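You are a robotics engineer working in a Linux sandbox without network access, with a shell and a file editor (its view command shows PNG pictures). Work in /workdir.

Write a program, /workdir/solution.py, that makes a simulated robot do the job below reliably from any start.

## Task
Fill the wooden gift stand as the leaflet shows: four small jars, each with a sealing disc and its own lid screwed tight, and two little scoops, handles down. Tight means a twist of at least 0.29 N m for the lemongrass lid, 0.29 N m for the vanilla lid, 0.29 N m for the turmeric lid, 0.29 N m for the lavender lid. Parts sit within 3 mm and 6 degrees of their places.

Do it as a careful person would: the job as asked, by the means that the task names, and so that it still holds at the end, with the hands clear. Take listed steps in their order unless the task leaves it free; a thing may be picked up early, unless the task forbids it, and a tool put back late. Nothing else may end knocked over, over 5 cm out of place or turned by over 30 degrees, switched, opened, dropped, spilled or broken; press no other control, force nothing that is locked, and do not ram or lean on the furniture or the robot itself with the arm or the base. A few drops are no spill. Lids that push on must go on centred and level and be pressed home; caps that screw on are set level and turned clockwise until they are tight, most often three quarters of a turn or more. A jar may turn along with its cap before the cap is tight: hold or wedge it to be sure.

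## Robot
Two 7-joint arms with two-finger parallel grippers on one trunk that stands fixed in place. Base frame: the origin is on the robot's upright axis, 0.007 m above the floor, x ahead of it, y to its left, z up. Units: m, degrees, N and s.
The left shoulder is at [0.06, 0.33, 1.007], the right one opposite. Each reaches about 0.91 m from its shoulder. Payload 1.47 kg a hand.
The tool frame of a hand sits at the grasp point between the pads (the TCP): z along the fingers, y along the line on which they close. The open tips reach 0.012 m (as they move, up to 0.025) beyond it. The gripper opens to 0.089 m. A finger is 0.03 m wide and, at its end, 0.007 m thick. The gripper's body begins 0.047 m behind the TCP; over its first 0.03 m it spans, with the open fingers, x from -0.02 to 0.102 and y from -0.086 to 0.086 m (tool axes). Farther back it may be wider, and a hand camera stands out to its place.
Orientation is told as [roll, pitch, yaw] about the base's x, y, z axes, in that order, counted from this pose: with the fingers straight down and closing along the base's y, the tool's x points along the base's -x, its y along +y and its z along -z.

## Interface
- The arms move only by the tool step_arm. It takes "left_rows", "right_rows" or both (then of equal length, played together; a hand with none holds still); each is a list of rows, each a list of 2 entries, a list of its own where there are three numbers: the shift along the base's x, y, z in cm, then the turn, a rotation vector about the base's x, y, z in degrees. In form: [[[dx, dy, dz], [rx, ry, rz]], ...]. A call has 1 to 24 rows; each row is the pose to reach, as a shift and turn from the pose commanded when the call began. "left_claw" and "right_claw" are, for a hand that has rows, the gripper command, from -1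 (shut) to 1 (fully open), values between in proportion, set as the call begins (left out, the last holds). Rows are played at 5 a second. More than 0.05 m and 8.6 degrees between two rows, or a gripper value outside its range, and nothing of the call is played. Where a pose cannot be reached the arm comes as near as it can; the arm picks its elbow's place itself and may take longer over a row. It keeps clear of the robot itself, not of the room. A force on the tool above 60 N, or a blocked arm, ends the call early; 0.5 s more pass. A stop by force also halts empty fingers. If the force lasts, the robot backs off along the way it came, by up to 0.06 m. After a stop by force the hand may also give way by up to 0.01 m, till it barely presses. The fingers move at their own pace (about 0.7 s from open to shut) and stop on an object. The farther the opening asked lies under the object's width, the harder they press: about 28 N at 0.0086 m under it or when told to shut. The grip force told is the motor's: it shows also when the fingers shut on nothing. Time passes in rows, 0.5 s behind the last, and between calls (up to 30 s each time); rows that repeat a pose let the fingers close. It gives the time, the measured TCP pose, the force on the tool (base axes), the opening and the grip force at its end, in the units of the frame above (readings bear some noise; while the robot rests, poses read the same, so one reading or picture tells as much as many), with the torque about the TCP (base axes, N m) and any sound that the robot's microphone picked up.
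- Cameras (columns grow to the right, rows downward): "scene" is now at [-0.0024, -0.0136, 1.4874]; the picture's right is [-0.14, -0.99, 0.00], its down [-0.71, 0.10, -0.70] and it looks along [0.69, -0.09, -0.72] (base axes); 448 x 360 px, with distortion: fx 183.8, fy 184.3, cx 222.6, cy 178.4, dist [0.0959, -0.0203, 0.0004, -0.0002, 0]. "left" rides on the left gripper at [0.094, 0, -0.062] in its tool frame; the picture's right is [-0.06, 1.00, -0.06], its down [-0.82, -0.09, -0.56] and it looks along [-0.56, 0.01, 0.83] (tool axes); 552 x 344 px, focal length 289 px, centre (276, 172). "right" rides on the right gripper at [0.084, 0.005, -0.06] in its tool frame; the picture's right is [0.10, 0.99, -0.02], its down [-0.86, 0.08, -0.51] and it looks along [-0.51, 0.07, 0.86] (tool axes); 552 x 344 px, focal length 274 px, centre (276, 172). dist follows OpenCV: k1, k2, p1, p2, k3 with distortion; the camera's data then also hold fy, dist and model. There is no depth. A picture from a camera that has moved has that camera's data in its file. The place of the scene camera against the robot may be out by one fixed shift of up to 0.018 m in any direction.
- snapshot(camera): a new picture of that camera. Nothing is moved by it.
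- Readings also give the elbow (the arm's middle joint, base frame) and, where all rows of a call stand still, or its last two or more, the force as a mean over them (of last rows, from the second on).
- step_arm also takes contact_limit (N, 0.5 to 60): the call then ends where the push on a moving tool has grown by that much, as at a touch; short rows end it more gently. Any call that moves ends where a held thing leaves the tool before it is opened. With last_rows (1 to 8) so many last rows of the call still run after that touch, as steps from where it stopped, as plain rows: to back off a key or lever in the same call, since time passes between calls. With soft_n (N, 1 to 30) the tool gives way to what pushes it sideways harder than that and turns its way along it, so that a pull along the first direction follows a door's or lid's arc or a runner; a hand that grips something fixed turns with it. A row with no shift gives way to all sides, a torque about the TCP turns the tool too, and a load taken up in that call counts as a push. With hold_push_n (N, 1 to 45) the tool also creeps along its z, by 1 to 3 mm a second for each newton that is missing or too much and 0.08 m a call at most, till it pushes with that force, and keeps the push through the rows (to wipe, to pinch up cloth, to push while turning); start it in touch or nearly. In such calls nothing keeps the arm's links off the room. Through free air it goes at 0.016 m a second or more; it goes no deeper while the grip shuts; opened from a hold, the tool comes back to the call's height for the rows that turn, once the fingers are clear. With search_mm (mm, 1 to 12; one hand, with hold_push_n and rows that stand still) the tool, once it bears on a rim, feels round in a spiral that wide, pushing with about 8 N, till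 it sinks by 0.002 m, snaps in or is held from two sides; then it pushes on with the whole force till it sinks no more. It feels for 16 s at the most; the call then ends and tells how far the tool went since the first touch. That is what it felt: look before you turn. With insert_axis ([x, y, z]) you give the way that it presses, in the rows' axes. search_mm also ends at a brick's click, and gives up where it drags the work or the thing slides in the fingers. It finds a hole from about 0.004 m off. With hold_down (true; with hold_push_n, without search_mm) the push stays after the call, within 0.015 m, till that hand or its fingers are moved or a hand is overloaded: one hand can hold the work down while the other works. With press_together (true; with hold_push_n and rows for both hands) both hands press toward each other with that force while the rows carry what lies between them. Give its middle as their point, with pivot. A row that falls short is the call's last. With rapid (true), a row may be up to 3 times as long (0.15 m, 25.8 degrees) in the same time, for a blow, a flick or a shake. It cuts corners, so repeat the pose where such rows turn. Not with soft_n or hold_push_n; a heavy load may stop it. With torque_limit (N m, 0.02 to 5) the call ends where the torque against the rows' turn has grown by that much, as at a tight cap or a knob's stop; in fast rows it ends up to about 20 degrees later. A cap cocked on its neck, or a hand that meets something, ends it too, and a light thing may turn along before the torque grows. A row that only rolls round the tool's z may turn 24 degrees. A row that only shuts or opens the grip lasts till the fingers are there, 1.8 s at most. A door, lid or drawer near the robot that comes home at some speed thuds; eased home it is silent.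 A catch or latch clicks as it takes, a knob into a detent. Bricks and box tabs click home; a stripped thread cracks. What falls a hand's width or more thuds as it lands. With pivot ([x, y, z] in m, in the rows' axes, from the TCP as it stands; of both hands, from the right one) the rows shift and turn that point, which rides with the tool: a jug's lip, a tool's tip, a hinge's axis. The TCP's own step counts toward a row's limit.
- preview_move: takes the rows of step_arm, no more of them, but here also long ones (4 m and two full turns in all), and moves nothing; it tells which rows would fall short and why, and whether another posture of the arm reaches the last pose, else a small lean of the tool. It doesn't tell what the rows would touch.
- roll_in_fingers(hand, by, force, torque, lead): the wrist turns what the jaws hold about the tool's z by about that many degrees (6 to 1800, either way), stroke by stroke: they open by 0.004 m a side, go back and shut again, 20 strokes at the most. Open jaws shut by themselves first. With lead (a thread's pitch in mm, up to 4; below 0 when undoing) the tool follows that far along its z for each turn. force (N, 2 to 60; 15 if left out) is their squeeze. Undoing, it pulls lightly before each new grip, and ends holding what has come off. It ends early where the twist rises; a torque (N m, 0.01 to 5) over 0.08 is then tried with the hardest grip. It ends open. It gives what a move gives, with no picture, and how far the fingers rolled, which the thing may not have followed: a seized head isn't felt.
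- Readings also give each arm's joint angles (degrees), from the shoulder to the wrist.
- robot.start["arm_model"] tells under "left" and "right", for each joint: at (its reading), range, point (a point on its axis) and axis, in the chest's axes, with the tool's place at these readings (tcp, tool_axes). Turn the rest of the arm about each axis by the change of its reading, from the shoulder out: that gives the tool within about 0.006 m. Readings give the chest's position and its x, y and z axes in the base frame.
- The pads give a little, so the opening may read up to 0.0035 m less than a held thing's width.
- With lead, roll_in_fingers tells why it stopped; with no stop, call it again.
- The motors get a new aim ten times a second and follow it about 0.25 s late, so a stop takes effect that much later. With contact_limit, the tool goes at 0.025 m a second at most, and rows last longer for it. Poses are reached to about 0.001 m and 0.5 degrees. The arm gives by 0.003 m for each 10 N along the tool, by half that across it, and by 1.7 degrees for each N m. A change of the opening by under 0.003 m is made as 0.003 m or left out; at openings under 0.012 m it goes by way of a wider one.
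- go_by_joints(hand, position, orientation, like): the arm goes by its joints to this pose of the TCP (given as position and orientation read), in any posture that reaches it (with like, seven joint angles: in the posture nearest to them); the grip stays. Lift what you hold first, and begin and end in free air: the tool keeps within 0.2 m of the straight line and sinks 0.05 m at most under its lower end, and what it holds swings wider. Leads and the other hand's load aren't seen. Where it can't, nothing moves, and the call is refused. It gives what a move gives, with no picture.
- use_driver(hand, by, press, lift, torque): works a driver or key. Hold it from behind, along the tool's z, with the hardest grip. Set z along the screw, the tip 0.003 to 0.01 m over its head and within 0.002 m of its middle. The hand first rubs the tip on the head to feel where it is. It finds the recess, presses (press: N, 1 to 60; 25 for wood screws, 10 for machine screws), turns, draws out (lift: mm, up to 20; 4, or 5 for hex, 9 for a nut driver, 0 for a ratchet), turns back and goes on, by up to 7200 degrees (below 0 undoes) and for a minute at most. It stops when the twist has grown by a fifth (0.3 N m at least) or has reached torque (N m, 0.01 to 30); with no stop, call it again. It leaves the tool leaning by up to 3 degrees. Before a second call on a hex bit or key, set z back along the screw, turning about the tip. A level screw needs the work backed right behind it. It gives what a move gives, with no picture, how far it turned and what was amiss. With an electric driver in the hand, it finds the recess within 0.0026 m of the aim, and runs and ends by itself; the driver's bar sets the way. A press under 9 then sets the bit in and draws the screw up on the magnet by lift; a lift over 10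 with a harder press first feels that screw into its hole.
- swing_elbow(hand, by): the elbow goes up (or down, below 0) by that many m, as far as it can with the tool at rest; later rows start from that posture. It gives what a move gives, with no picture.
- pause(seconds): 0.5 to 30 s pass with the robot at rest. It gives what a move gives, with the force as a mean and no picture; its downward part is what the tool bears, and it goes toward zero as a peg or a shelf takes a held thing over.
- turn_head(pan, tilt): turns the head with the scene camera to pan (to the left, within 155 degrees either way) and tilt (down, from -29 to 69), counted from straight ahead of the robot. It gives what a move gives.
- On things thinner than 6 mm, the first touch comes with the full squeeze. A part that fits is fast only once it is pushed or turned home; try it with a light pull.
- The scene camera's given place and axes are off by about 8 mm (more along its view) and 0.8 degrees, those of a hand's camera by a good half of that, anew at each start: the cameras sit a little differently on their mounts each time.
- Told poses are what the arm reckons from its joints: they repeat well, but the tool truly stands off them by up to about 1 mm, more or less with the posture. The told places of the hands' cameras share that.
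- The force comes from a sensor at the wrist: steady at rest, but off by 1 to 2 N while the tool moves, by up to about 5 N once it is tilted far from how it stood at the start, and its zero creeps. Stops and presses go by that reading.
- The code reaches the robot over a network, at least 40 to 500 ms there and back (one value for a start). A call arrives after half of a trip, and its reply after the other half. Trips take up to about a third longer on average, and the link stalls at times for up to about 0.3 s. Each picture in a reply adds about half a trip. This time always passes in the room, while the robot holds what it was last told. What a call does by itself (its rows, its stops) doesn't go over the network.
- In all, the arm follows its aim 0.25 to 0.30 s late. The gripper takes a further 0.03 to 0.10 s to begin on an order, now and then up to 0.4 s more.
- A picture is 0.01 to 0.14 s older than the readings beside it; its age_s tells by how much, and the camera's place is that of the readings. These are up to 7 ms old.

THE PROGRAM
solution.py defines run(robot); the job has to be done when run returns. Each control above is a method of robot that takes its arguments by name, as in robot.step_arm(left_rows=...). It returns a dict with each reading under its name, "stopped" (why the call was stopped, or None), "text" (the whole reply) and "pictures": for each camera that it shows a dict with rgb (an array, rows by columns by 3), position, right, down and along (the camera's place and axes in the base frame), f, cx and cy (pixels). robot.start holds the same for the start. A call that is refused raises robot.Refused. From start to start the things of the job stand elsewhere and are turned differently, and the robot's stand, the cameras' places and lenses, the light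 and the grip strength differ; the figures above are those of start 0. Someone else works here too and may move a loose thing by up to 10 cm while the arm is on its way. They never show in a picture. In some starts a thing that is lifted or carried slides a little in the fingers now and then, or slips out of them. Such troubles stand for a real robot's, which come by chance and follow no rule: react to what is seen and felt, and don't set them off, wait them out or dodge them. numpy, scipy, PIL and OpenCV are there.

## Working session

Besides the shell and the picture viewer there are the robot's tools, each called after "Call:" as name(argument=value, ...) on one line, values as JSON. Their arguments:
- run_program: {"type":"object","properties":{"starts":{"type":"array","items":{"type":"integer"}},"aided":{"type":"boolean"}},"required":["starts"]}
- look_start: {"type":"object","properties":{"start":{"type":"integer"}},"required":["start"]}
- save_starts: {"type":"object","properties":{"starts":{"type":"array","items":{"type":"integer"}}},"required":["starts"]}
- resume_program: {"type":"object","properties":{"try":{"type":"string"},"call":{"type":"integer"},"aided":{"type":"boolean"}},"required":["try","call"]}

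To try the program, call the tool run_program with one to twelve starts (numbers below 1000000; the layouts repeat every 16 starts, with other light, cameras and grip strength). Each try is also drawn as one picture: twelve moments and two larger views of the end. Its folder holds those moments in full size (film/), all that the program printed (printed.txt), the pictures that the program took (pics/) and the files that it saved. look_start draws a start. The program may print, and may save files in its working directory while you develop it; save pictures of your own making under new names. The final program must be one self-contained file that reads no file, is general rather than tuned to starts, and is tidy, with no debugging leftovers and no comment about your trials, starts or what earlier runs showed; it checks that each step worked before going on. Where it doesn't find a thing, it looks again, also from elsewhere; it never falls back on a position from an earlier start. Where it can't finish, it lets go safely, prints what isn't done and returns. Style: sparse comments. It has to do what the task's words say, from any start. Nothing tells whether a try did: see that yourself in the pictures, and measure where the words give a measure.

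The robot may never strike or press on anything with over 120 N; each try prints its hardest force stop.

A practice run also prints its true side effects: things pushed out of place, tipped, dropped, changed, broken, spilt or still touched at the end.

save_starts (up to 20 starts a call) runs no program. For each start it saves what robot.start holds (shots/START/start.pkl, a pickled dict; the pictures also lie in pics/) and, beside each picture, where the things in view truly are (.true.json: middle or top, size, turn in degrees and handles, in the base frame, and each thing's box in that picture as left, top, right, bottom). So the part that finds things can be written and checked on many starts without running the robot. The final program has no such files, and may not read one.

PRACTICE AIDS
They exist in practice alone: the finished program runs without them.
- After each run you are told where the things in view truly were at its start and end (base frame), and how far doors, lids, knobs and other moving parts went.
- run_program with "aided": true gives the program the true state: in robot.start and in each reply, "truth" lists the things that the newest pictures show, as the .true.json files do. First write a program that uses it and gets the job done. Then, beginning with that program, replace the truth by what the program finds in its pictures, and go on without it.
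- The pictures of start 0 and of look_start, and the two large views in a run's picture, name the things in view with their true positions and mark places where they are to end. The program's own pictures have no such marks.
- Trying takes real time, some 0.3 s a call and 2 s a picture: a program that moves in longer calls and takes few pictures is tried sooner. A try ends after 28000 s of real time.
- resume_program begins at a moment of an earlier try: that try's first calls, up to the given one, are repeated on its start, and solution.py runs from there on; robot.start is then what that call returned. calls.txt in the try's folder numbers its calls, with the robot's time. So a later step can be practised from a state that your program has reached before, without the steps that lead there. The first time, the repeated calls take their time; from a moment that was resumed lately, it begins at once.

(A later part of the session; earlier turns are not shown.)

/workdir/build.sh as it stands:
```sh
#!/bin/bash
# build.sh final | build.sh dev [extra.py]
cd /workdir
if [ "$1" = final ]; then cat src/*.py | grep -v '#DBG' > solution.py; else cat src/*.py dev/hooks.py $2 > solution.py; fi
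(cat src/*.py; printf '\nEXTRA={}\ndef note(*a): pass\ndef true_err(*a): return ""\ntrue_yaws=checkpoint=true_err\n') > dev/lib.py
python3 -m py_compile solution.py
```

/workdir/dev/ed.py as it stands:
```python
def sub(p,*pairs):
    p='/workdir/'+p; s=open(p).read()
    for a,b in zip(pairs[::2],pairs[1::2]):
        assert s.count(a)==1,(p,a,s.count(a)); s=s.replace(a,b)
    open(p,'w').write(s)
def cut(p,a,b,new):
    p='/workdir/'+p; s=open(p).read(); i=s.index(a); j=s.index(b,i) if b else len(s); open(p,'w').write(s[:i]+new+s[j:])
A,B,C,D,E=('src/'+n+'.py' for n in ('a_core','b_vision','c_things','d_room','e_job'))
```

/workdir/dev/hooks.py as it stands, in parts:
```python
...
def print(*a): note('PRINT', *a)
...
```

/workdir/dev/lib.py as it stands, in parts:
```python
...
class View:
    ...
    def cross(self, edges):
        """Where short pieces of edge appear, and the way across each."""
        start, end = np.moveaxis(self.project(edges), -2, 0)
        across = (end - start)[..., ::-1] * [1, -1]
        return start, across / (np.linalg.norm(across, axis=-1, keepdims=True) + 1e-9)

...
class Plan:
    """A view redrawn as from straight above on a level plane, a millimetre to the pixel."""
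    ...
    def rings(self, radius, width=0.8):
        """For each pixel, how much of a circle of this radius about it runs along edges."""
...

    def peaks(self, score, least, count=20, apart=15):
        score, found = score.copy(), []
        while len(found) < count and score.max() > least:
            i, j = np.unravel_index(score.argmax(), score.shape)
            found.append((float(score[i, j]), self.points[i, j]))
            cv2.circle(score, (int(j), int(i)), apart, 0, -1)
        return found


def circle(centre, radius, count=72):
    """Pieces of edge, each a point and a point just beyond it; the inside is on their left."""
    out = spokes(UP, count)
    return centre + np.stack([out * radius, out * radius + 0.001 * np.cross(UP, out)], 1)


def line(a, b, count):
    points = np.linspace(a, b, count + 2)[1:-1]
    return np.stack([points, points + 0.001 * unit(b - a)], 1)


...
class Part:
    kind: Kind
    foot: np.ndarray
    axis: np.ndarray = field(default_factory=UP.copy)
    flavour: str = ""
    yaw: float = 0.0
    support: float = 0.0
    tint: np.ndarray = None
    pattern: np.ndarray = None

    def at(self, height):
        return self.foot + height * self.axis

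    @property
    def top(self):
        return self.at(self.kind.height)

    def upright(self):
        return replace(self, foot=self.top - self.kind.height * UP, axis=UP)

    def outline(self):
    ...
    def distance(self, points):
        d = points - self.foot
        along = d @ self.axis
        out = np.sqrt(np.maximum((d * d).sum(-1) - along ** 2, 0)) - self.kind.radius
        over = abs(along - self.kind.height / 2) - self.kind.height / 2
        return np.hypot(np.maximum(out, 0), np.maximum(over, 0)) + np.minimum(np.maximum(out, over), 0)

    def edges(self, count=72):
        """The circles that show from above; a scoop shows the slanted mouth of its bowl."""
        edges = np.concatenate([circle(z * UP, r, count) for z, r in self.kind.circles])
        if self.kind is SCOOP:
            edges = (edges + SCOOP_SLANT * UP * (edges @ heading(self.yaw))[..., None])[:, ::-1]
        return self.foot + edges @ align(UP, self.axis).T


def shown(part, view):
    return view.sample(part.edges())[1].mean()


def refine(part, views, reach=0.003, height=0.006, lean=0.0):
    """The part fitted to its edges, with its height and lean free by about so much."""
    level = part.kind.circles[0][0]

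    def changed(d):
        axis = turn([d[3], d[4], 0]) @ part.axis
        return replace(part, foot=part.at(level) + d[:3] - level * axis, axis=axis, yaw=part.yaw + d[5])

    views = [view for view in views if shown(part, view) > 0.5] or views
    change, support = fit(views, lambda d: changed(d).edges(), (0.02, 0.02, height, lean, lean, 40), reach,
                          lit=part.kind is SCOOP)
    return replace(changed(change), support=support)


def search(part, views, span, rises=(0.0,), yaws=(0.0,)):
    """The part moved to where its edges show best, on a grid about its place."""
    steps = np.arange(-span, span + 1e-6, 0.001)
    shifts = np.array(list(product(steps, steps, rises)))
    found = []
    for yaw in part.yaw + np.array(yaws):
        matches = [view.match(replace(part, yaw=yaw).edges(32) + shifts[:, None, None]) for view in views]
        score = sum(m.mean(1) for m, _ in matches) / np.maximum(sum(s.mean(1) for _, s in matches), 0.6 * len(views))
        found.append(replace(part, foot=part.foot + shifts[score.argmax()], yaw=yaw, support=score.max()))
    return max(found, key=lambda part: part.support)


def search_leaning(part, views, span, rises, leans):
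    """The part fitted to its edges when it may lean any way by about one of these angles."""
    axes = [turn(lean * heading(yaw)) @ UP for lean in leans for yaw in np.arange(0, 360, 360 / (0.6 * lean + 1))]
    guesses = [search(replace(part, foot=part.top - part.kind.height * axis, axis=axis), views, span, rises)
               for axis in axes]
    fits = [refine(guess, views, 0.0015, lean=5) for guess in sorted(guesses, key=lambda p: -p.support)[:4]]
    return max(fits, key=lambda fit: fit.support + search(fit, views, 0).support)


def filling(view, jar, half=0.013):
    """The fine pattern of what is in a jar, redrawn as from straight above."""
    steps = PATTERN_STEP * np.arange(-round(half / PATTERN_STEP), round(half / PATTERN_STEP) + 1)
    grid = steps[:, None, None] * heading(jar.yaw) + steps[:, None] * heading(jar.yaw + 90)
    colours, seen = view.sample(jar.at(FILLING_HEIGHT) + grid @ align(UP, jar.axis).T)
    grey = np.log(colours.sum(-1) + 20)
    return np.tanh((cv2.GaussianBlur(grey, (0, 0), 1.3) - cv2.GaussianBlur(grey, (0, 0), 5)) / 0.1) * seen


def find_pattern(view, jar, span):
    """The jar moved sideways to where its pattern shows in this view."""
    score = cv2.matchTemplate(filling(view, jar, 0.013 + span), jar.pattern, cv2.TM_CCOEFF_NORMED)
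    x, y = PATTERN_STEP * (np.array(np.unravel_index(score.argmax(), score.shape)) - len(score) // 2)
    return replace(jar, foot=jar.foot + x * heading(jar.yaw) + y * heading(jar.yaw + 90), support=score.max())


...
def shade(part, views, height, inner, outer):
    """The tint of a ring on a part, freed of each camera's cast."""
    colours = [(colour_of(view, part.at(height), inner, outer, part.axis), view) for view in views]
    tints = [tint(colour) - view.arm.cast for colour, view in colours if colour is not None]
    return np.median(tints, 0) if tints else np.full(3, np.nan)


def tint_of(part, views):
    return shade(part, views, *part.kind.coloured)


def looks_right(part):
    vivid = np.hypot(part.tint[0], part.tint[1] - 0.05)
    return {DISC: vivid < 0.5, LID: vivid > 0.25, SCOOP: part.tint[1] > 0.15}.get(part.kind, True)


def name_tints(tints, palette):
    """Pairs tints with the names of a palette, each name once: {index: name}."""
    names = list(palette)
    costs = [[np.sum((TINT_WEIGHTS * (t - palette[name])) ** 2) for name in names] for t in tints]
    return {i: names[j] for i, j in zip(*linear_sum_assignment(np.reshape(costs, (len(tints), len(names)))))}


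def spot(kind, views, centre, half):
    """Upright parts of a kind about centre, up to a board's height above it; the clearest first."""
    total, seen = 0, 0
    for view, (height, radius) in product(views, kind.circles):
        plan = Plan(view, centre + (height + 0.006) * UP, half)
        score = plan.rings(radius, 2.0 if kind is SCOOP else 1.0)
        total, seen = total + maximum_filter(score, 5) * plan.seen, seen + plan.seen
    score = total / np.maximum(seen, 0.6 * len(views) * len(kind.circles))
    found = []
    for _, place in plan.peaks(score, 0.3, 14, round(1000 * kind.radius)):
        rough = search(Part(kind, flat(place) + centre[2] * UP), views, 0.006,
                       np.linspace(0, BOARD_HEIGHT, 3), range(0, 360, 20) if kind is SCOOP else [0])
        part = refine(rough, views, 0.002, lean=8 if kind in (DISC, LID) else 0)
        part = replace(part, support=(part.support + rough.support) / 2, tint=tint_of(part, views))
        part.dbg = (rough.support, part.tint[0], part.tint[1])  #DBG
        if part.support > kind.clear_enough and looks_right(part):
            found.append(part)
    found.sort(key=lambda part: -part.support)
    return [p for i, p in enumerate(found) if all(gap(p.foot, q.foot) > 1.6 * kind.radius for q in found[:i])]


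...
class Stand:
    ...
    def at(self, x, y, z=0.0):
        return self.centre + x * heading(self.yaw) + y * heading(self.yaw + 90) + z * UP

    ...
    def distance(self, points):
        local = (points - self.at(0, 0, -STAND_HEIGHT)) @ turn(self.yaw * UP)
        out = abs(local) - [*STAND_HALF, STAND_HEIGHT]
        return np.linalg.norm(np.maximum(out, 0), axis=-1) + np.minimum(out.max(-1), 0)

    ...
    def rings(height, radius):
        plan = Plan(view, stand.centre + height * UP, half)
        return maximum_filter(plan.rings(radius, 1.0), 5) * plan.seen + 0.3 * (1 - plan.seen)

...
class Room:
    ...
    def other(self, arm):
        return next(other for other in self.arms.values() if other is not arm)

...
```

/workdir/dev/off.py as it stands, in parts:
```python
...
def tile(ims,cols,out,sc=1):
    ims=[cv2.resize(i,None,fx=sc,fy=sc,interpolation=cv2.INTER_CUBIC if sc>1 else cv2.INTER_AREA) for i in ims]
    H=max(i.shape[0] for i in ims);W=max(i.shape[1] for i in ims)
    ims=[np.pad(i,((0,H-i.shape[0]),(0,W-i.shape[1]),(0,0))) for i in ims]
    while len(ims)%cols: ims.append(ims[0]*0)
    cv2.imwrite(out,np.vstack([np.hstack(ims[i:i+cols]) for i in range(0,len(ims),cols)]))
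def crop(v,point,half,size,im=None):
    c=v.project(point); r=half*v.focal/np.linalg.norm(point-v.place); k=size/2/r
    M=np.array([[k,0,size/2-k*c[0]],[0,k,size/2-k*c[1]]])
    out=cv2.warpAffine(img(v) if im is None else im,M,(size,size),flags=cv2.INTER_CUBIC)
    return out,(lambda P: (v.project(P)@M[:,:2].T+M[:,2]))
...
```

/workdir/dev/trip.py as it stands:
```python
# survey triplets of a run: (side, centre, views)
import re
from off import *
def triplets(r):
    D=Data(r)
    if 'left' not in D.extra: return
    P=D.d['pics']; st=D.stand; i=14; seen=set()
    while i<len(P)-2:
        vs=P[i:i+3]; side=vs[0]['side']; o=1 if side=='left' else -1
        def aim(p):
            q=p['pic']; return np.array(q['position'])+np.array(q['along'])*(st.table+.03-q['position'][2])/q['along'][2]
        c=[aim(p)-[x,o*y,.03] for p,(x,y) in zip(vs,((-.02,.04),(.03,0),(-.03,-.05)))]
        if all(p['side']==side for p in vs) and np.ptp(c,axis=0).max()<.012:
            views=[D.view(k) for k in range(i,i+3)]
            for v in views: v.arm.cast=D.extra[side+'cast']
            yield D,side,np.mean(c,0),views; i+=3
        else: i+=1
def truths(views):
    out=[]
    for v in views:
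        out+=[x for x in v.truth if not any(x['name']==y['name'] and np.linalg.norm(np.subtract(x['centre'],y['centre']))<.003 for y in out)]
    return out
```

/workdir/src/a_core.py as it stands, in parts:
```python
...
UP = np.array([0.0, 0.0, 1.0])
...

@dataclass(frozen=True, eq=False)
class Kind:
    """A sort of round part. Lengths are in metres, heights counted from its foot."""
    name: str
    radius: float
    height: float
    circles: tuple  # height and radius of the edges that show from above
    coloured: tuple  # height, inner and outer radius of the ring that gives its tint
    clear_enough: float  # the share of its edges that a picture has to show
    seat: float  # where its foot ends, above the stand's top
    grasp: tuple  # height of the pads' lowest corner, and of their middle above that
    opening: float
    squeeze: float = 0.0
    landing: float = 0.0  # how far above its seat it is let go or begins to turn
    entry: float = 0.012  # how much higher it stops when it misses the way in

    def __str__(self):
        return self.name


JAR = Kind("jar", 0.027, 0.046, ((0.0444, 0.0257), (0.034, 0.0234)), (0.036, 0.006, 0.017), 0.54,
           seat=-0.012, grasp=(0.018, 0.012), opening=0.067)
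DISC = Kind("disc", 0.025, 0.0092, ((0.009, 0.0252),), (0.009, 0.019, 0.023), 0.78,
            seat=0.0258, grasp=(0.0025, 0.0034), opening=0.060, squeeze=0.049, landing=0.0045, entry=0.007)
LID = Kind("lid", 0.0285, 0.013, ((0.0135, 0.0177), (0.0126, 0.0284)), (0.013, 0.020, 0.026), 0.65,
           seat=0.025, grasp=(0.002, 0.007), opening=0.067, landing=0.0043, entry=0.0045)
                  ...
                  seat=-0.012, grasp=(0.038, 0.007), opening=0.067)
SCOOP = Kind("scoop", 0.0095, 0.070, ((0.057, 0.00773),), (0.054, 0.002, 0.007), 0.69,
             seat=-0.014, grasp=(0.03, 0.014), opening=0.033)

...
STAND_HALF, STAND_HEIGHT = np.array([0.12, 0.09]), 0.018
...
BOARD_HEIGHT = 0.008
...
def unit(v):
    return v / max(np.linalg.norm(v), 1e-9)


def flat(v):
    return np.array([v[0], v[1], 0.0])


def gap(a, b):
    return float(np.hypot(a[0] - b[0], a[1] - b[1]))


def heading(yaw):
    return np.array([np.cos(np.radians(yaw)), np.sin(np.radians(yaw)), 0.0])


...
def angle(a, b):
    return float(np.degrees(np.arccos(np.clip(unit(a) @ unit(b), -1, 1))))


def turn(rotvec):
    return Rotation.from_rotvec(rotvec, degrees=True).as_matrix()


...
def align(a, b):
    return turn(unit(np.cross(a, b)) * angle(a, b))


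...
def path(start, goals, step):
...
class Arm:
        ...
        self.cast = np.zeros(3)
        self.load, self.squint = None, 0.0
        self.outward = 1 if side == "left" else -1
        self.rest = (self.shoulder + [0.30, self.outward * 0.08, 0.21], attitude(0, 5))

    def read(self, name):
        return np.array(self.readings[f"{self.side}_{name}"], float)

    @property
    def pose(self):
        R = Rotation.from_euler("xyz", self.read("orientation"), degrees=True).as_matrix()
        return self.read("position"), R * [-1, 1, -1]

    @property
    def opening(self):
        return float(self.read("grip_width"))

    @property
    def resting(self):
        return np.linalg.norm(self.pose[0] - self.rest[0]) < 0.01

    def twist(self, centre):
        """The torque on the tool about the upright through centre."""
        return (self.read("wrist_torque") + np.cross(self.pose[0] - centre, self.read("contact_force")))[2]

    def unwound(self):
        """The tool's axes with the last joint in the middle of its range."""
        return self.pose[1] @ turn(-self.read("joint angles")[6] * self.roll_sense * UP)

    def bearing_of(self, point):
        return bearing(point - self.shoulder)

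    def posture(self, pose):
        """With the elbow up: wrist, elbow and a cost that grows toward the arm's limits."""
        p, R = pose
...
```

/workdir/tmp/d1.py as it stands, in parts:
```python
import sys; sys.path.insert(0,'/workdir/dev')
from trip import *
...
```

View /workdir/tmp/a.png

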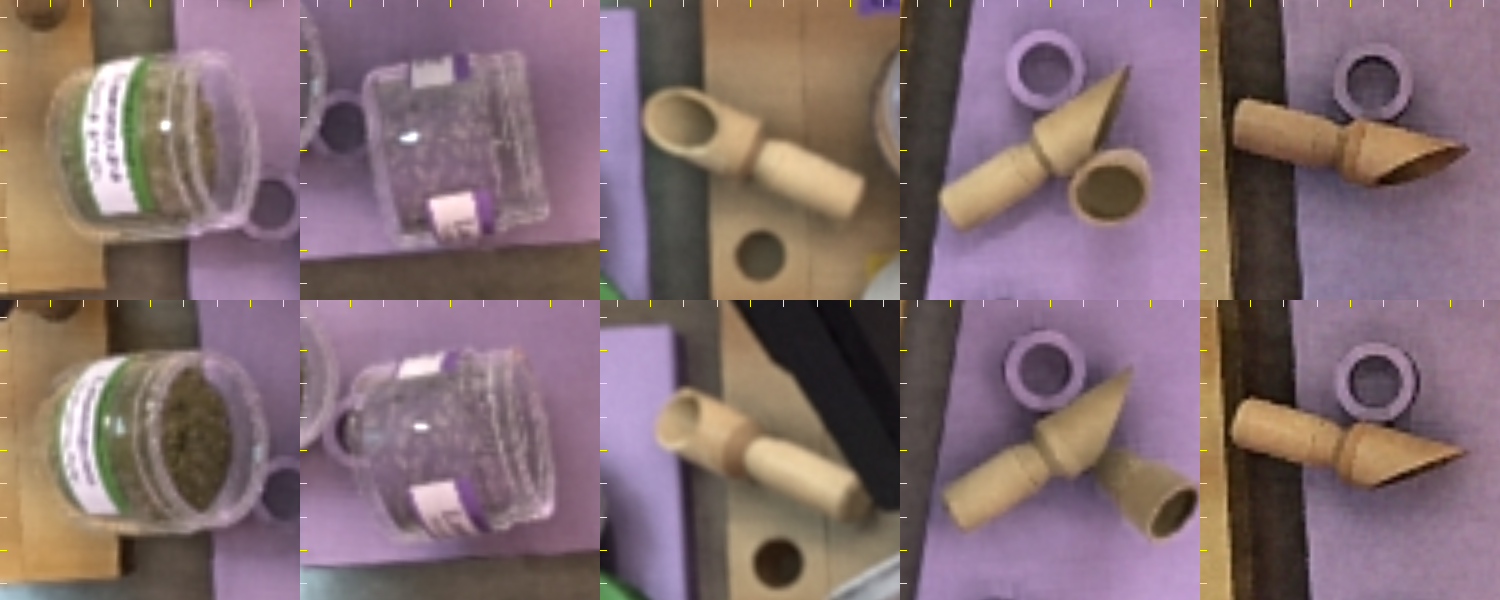

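```bash
cd /workdir && cat > tmp/p.py <<'E'
import sys; sys.path.insert(0,'/workdir/dev')
from ed import *
sub(A,'''    entry: float = 0.012  # how much higher it stops when it misses the way in
''','''    entry: float = 0.012  # how much higher it stops when it misses the way in
    profile: tuple = ()  # heights and radii along its side, if it can come to lie on that
''',
'''           seat=-0.012, grasp=(0.018, 0.012), opening=0.067)''','''           seat=-0.012, grasp=(0.018, 0.012), opening=0.067,
           profile=((0.002, 0.027), (0.018, 0.027), (0.034, 0.027), (0.046, 0.0257)))''',
'''             seat=-0.014, grasp=(0.03, 0.014), opening=0.033)''','''             seat=-0.014, grasp=(0.03, 0.014), opening=0.033,
             profile=((0, 0), (0, 0.0073), (0.013, 0.0073), (0.026, 0.0073), (0.0325, 0.0055), (0.037, 0.0095),
                      (0.05, 0.0095)))''',
'(0.036, 0.006, 0.017), 0.54,','(0.034, 0.006, 0.017), 0.44,','(0.054, 0.002, 0.007), 0.69,','(0.054, 0.002, 0.007), 0.66,')
sub(C,'''    def upright(self):
        return replace(self, foot=self.top - self.kind.height * UP, axis=UP)
''','''    @property
    def middle(self):
        return self.at(self.kind.height / 2)

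    @property
    def lean(self):
        return angle(self.axis, UP)

    @property
    def pivot(self):
        """The height of the point that its edges fix best."""
        return self.kind.height / 2 if self.lying else self.kind.circles[0][0]

    def along(self, axis):
        return replace(self, foot=self.at(self.pivot) - self.pivot * axis, axis=axis)

    def upright(self):
        return self.along(UP)
''',
'''    pattern: np.ndarray = None
''','''    pattern: np.ndarray = None
    lying: bool = False
''',
'''        return self.foot + edges @ align(UP, self.axis).T
''','''        if not self.lying:
            return self.foot + edges @ align(UP, self.axis).T
        across, profile = unit(np.cross(UP, self.axis)), self.kind.profile
        sides = [line(self.at(a[0]) + a[1] * out, self.at(b[0]) + b[1] * out, count // 12)
                 for a, b in zip(profile, profile[1:]) for out in (across, -across)]
        if self.kind is JAR:
            sides.append(self.foot + np.r_[edges, circle(0.001 * UP, 0.026, count)][::2] @ align(UP, self.axis).T)
        return np.concatenate(sides)
''',
'''    level = part.kind.circles[0][0]

    def changed(d):
        axis = turn([d[3], d[4], 0]) @ part.axis
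        return replace(part, foot=part.at(level) + d[:3] - level * axis, axis=axis, yaw=part.yaw + d[5])
''','''    def changed(d):
        moved = replace(part, foot=part.foot + d[:3], yaw=part.yaw + d[5])
        return moved.along(turn(crosswise @ d[3:5]) @ part.axis)
''',
'''    views = [view for view in views if shown(part, view) > 0.5] or views
''','''    crosswise = align(UP, part.axis)[:, :2]
    views = [view for view in views if shown(part, view) > 0.5] or views
''',
'''def search(part, views, span, rises=(0.0,), yaws=(0.0,)):''','''def search(part, views, span, rises=(0.0,), yaws=(0.0,), step=0.001):''',
'''span + 1e-6, 0.001)''','''span + 1e-6, step)''')
cut(C,'def search_leaning(','def filling(','''def search_leaning(part, views, span, rises, leans, step=0.001):
    """The part fitted to its edges when it may lean any way by about one of these angles."""
    axes = [turn(lean * heading(yaw)) @ UP for lean in leans
            for yaw in np.linspace(0, 360, round(1 + 35 * np.sin(np.radians(lean))), endpoint=False)]
    guesses = sorted((search(part.along(axis), views, span, rises, step=step) for axis in axes), key=lambda p: -p.support)
    fits = [refine(guess, views, step / 2 + 0.001, lean=4000 * step) for guess in guesses[:4]]
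    return max(fits, key=lambda fit: clearness(fit, views))


def clearness(part, views):
    return (part.support + search(part, views, 0).support) / 2


''')
cut(C,'def looks_right(','def name_tints(','''def is_filled(jar, views):
    """Tells whether the two best views show the same speckled filling in a jar."""
    first, second = sorted(views, key=lambda view: angle(view.place - jar.top, jar.axis) - 100 * shown(jar, view))[:2]
    pattern = filling(first, jar)
    return np.median(abs(pattern)) > 0.12 and find_pattern(second, replace(jar, pattern=pattern), 0.0021).support > 0.5


def looks_right(part, views):
    red, yellow, bright = part.tint
    vivid = np.hypot(red, yellow - 0.05)
    if part.kind is JAR:
        return part.lying or (bright < 0.15 and is_filled(part, views))
    return {DISC: vivid < 0.5, LID: vivid > 0.25, SCOOP: red > 0.1 and yellow > 0.18}[part.kind]


''')
cut(C,'def spot(','@dataclass\nclass Stand','''def round_places(kind, views, centre, half, width, least):
    """Where about centre the views show rings of a kind's size."""
    total, seen = 0, 0
    for view, (height, radius) in product(views, kind.circles):
        plan = Plan(view, centre + (height + 0.006) * UP, half)
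        total, seen = total + maximum_filter(plan.rings(radius, width), 5) * plan.seen, seen + plan.seen
    score = total / np.maximum(seen, 0.6 * len(views) * len(kind.circles))
    return [flat(place) + centre[2] * UP for place in plan.peaks(score, least, round(1000 * kind.radius))]


def distinct(parts):
    parts = sorted(parts, key=lambda part: -part.support)
    return [p for i, p in enumerate(parts) if not any(p.overlaps(q) for q in parts[:i])]


def credible(parts, views):
    parts = [replace(part, support=clearness(part, views), tint=tint_of(part, views)) for part in parts]
    return distinct(part for part in parts if part.support > part.kind.clear_enough and looks_right(part, views))


def spot(kind, views, centre):
    """Upright parts of a kind about centre, up to a board's height above it."""
    width, yaws = (2.0, range(0, 360, 20)) if kind is SCOOP else (1.0, [0])
    guesses = [search(Part(kind, place), views, 0.006, np.linspace(0, BOARD_HEIGHT, 3), yaws)
               for place in round_places(kind, views, centre, 0.26, width, 0.3)]
    return credible([refine(guess, views, 0.002, lean=0 if kind.profile else 8) for guess in guesses], views)


def spot_fallen(kind, views, centre):
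    """Parts of a kind near centre that lean, lie on their side or rest on something else."""
    found, rises = [], np.arange(-0.003, 0.016, 0.003)
    for level in (0, 0.018, 0.036, 0.054) if kind is not SCOOP else ():
        found += [search_leaning(Part(kind, place), views, 0.009, rises, (0, 14, 28, 42), 0.003)
                  for place in round_places(kind, views, centre + level * UP, 0.14, 3.0, 0.2)]
    for x, y in product((-0.066, 0, 0.066), repeat=2) if kind.profile else ():
        guess = Part(kind, centre + [x, y, kind.radius - kind.height / 2], lying=True)
        found.append(search_leaning(guess, views, 0.033, (0.001, 0.009, 0.018), (68, 88), 0.003))
    return distinct(credible(found, views) + spot(kind, views, centre + (STAND_HEIGHT - BOARD_HEIGHT / 2) * UP))


''')
sub(C,'''    def edges(self, count=72):''','''    def overlaps(self, other):
        return min(self.distance(other.middle), other.distance(self.middle)) < 0.001

    def edges(self, count=72):''',
'''    return shade(part, views, *part.kind.coloured)
''','''    if part.lying:
        return shade(Part(part.kind, part.at(0.02)), views, 0, 0, 0.6 * part.kind.radius)
    return shade(part, views, *part.kind.coloured)
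''')
sub(B,'''    def peaks(self, score, least, count=20, apart=15):''','''    def peaks(self, score, least, apart):''','while len(found) < count and','while len(found) < 14 and',
'found.append((float(score[i, j]), self.points[i, j]))','found.append(self.points[i, j])')
E
python3 tmp/p.py; ./build.sh dev; cat > tmp/d3.py <<'E'
import sys,time; sys.path.insert(0,'/workdir/dev')
from trip import *
cases=pickle.load(open('/workdir/tmp/fallen.pkl','rb')); K=dict(jar=JAR,disc=DISC,lid=LID,scoop=SCOOP)
for k in K.values(): object.__setattr__(k,'clear_enough',0.35)
jobs={}
for n in map(int,sys.argv[1:]):
    r,side,a,b,kind,x=cases[n]
    D,_,c,views=min((t for t in triplets(r) if a<=t[3][0].i<b),key=lambda t:gap(t[2],x['centre']))
    jobs.setdefault((r,views[0].i,kind),(D,c,views,[]))[3].append(n)
for (r,_,kind),(D,c,views,ns) in jobs.items():
    t=time.time(); found=spot_fallen(K[kind],views,c); T=truths(views); s=''
    for n in ns:
        x=cases[n][5]; p=min(found,key=lambda p:np.linalg.norm(p.middle-x['centre']),default=None)
        if p and np.linalg.norm(p.middle-x['centre'])<.012: s+=f" #{n} t{x['tilt']}->{p.lean:.0f} {p.support:.2f} e{1000*np.linalg.norm(p.middle-x['centre']):.1f};"; found.remove(p)
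        else: s+=f" #{n} t{x['tilt']} MISS;"
    f=[]
    for p in found:
        x=min(T,key=lambda x:np.linalg.norm(p.middle-x['centre'])); d=np.linalg.norm(p.middle-x['centre'])
        if not(d<.008 and x['name'].endswith(kind)): f.append(f"{p.support:.2f}/{p.lean:.0f}{'@'+x['name'][-4:].strip()+str(round(1000*d)) if d<.03 else ''}")
    print(kind,s,'FALSE',*f[:4],f'{time.time()-t:.0f}s',flush=True)
E
(timeout 560 python3 tmp/d3.py 36 38 6 21 27 28 35 40 53 61 14 34 47 13 > tmp/o1 & timeout 560 python3 tmp/d3.py 0 1 7 8 17 22 29 30 41 42 2 9 11 18 25 26 31 33 44 45 > tmp/o2; wait); cat tmp/o1 tmp/o2
```

```text
jar  #36 t62->69 0.50 e5.9; FALSE 0.46/88 0.46/33@jar9 0.37/68@coop23 0.37/68 59s
jar  #38 t90->88 0.50 e8.9; FALSE 0.53/16@jar11 0.50/69 0.45/11@key11 0.42/86 66s
scoop  #6 t87->94 0.57 e1.6; FALSE 0.47/95 0.42/77 17s
scoop  #21 t87->95 0.66 e1.1; FALSE 0.44/0@coop27 0.43/67 0.43/89 0.40/65 18s
scoop  #27 t103->90 0.61 e2.6; FALSE 0.48/76 0.44/68 0.43/86 0.39/65 17s
scoop  #28 t73->75 0.64 e3.9; FALSE 17s
scoop  #35 t85->94 0.53 e5.3; FALSE 0.44/0 0.36/0 17s
scoop  #40 t66 MISS; FALSE 0.51/91 0.49/93 0.45/95 0.42/0 17s
scoop  #53 t87->84 0.59 e7.5; FALSE 0.52/86 0.52/0 0.40/0 17s
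scoop  #61 t77 MISS; FALSE 0.56/70 0.53/93 0.51/89 0.47/86 17s
scoop  #14 t0->0 0.94 e0.6; FALSE 0.54/69 0.50/95 17s
scoop  #34 t0->0 0.96 e1.4; FALSE 0.55/90 0.49/78 17s
scoop  #47 t0->0 0.93 e0.9; FALSE 0.50/75 0.48/83 0.47/90 0.43/88@disc22 16s
scoop  #13 t0->0 0.69 e6.9; FALSE 0.52/81 0.51/81 0.49/92 0.47/90 17s
disc  #0 t1->2 0.97 e1.2; FALSE 0.84/9@jar18 0.82/16@jar3 0.82/10@jar22 0.81/13@jar26 19s
disc  #1 t25->24 0.91 e1.7; FALSE 0.79/11@jar18 0.73/16@jar20 0.71/21@jar21 0.69/1@jar7 20s
disc  #7 t30->29 0.98 e1.1; #8 t38->37 0.93 e1.5; FALSE 0.82/6@jar10 0.76/16@jar21 0.74/14@jar13 0.69/11@jar3 19s
disc  #17 t21->21 0.97 e2.9; FALSE 0.71/13@jar26 0.69/1@jar11 0.66/44@jar6 0.63/12@disc21 17s
disc  #22 t24->24 0.96 e2.8; FALSE 0.88/11@jar18 0.84/6@jar19 0.82/8@jar18 0.82/18@jar13 22s
disc  #29 t12->12 0.93 e1.8; #30 t0->1 0.89 e1.9; FALSE 0.83/4@jar7 0.76/41@jar22 0.75/18@jar11 0.72/20@jar6 21s
disc  #41 t36->35 0.93 e2.6; #42 t0->1 0.90 e2.0; FALSE 0.78/13@jar11 0.77/16@jar23 0.74/7@jar14 0.74/27@jar7 22s
lid  #2 t0->0 0.92 e0.6; FALSE 0.69/14@lid8 0.66/44@lid14 0.59/28@jar11 0.55/13 24s
lid  #9 t50 MISS; FALSE 0.57/30@jar3 0.54/24@jar13 0.54/15@jar5 0.54/27@jar14 31s
lid  #11 t0->1 0.95 e1.1; FALSE 0.64/18@lid12 0.56/9@jar4 0.55/32@jar8 0.54/4@jar9 24s
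lid  #18 t24->23 0.92 e0.7; FALSE 0.58/27@lid19 0.50/31@lid25 0.45/24 0.44/39 21s
lid  #25 t27->27 0.91 e1.1; FALSE 0.58/42@lid28 0.57/3@jar10 0.54/41@lid17 0.53/34 21s
lid  #26 t34->36 0.92 e1.3; FALSE 0.64/35@lid21 0.61/34@jar8 0.60/44@lid8 0.56/12@jar19 30s
lid  #31 t7->7 0.92 e2.0; FALSE 0.63/41@lid15 0.51/44@jar17 0.50/44 0.49/16@jar9 27s
lid  #33 t39->39 0.93 e1.8; FALSE 0.62/42@lid13 0.58/37@lid16 0.56/12@lid16 0.53/17@jar21 20s
lid  #44 t22->21 0.95 e2.0; FALSE 0.58/9@lid16 0.54/18 0.53/2@jar9 0.51/4@jar15 17s
lid  #45 t1->2 0.93 e2.0; FALSE 0.63/3@jar16 0.60/34@lid11 0.57/19@jar19 0.55/3 27s
```

```bash
cd /workdir && cat > tmp/p.py <<'E'
import sys; sys.path.insert(0,'/workdir/dev')
from ed import *
sub(C,'''        across, profile = unit(np.cross(UP, self.axis)), self.kind.profile
        sides = [line(self.at(a[0]) + a[1] * out, self.at(b[0]) + b[1] * out, count // 12)
                 for a, b in zip(profile, profile[1:]) for out in (across, -across)]
''','''        across = unit(np.cross(UP, self.axis))
        corners = [[self.at(z) + way * r * across for z, r in self.kind.profile[::way]] for way in (-1, 1)]
        sides = [line(a, b, count // 12) for side in corners for a, b in zip(side, side[1:])]
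''')
E
python3 tmp/p.py; ./build.sh dev; cat > tmp/d4.py <<'E'
import sys,time,os; sys.path.insert(0,'/workdir/dev')
from trip import *
cases=pickle.load(open('/workdir/tmp/fallen.pkl','rb')); K=dict(jar=JAR,disc=DISC,lid=LID,scoop=SCOOP); ims=[]
for n in map(int,sys.argv[1:]):
    r,side,a,b,kind,x=cases[n]; k=K[kind]
    D,_,c,views=min((t for t in triplets(r) if a<=t[3][0].i<b),key=lambda t:gap(t[2],x['centre']))
    p=search_leaning(Part(k,x['centre']-k.height/2*UP,lying=True),views,0.003,(0,),(x['tilt'],),0.0015)
    q=refine(search(p.along(-p.axis),views,0.008),views,.002,lean=5)
    print(n,f"{p.support:.2f} {search(p,views,0).support:.2f} lean {p.lean:.0f}/{x['tilt']}",np.round(1000*(p.middle-x['centre']),1),f'rev {q.support:.2f} {search(q,views,0).support:.2f}',np.round(tint_of(p,views),2))
    v=min(views,key=lambda v:gap(v.place,p.middle)); im,pr=crop(v,p.middle,.05,280)
    for e in pr(p.edges()[:,0]): cv2.circle(im,tuple(np.round(e*16).astype(int)),16,(0,0,255),-1,cv2.LINE_AA,4)
    ims.append(im)
tile(ims,5,'/workdir/tmp/a.png')
E
python3 tmp/d4.py 36 38 6 21 27 28 35 40 53 61
```

```text
36 0.63 0.40 lean 62/62 [ 0.7 -1.3 -1.3] rev 0.64 0.36 [ 0.06  0.16 -0.4 ]
38 0.67 0.29 lean 88/90 [-0.2  1.6 -0.9] rev 0.64 0.26 [ 0.18 -0.13 -0.38]
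6 0.26 0.47 lean 83/87 [3.1 2.2 2.9] rev 0.00 0.69 [ 0.22  0.53 -0.44]
21 0.18 0.50 lean 94/87 [-1.3  3.2 -0.1] rev 0.07 0.44 [0.13 0.36 0.09]
27 0.32 0.78 lean 88/103 [-0.5 -0.1  4.2] rev 0.31 0.49 [0.13 0.28 0.2 ]
28 0.00 0.80 lean 73/73 [ 0. -3.  0.] rev 0.21 0.35 [0.21 0.35 0.22]
35 0.55 0.45 lean 86/85 [-0.4 -4.1  3.7] rev 0.34 0.26 [ 0.29  0.4  -0.25]
40 0.20 0.40 lean 78/66 [ 0.9  2.4 -4.4] rev 0.15 0.33 [ 0.14  0.26 -0.13]
53 0.14 0.68 lean 86/87 [-0.3 -2.9  2.1] rev 0.29 0.32 [ 0.22  0.3  -0.1 ]
61 0.31 0.33 lean 70/77 [2.6 1.8 4.2] rev 0.22 0.09 [ 0.23  0.45 -0.33]
```

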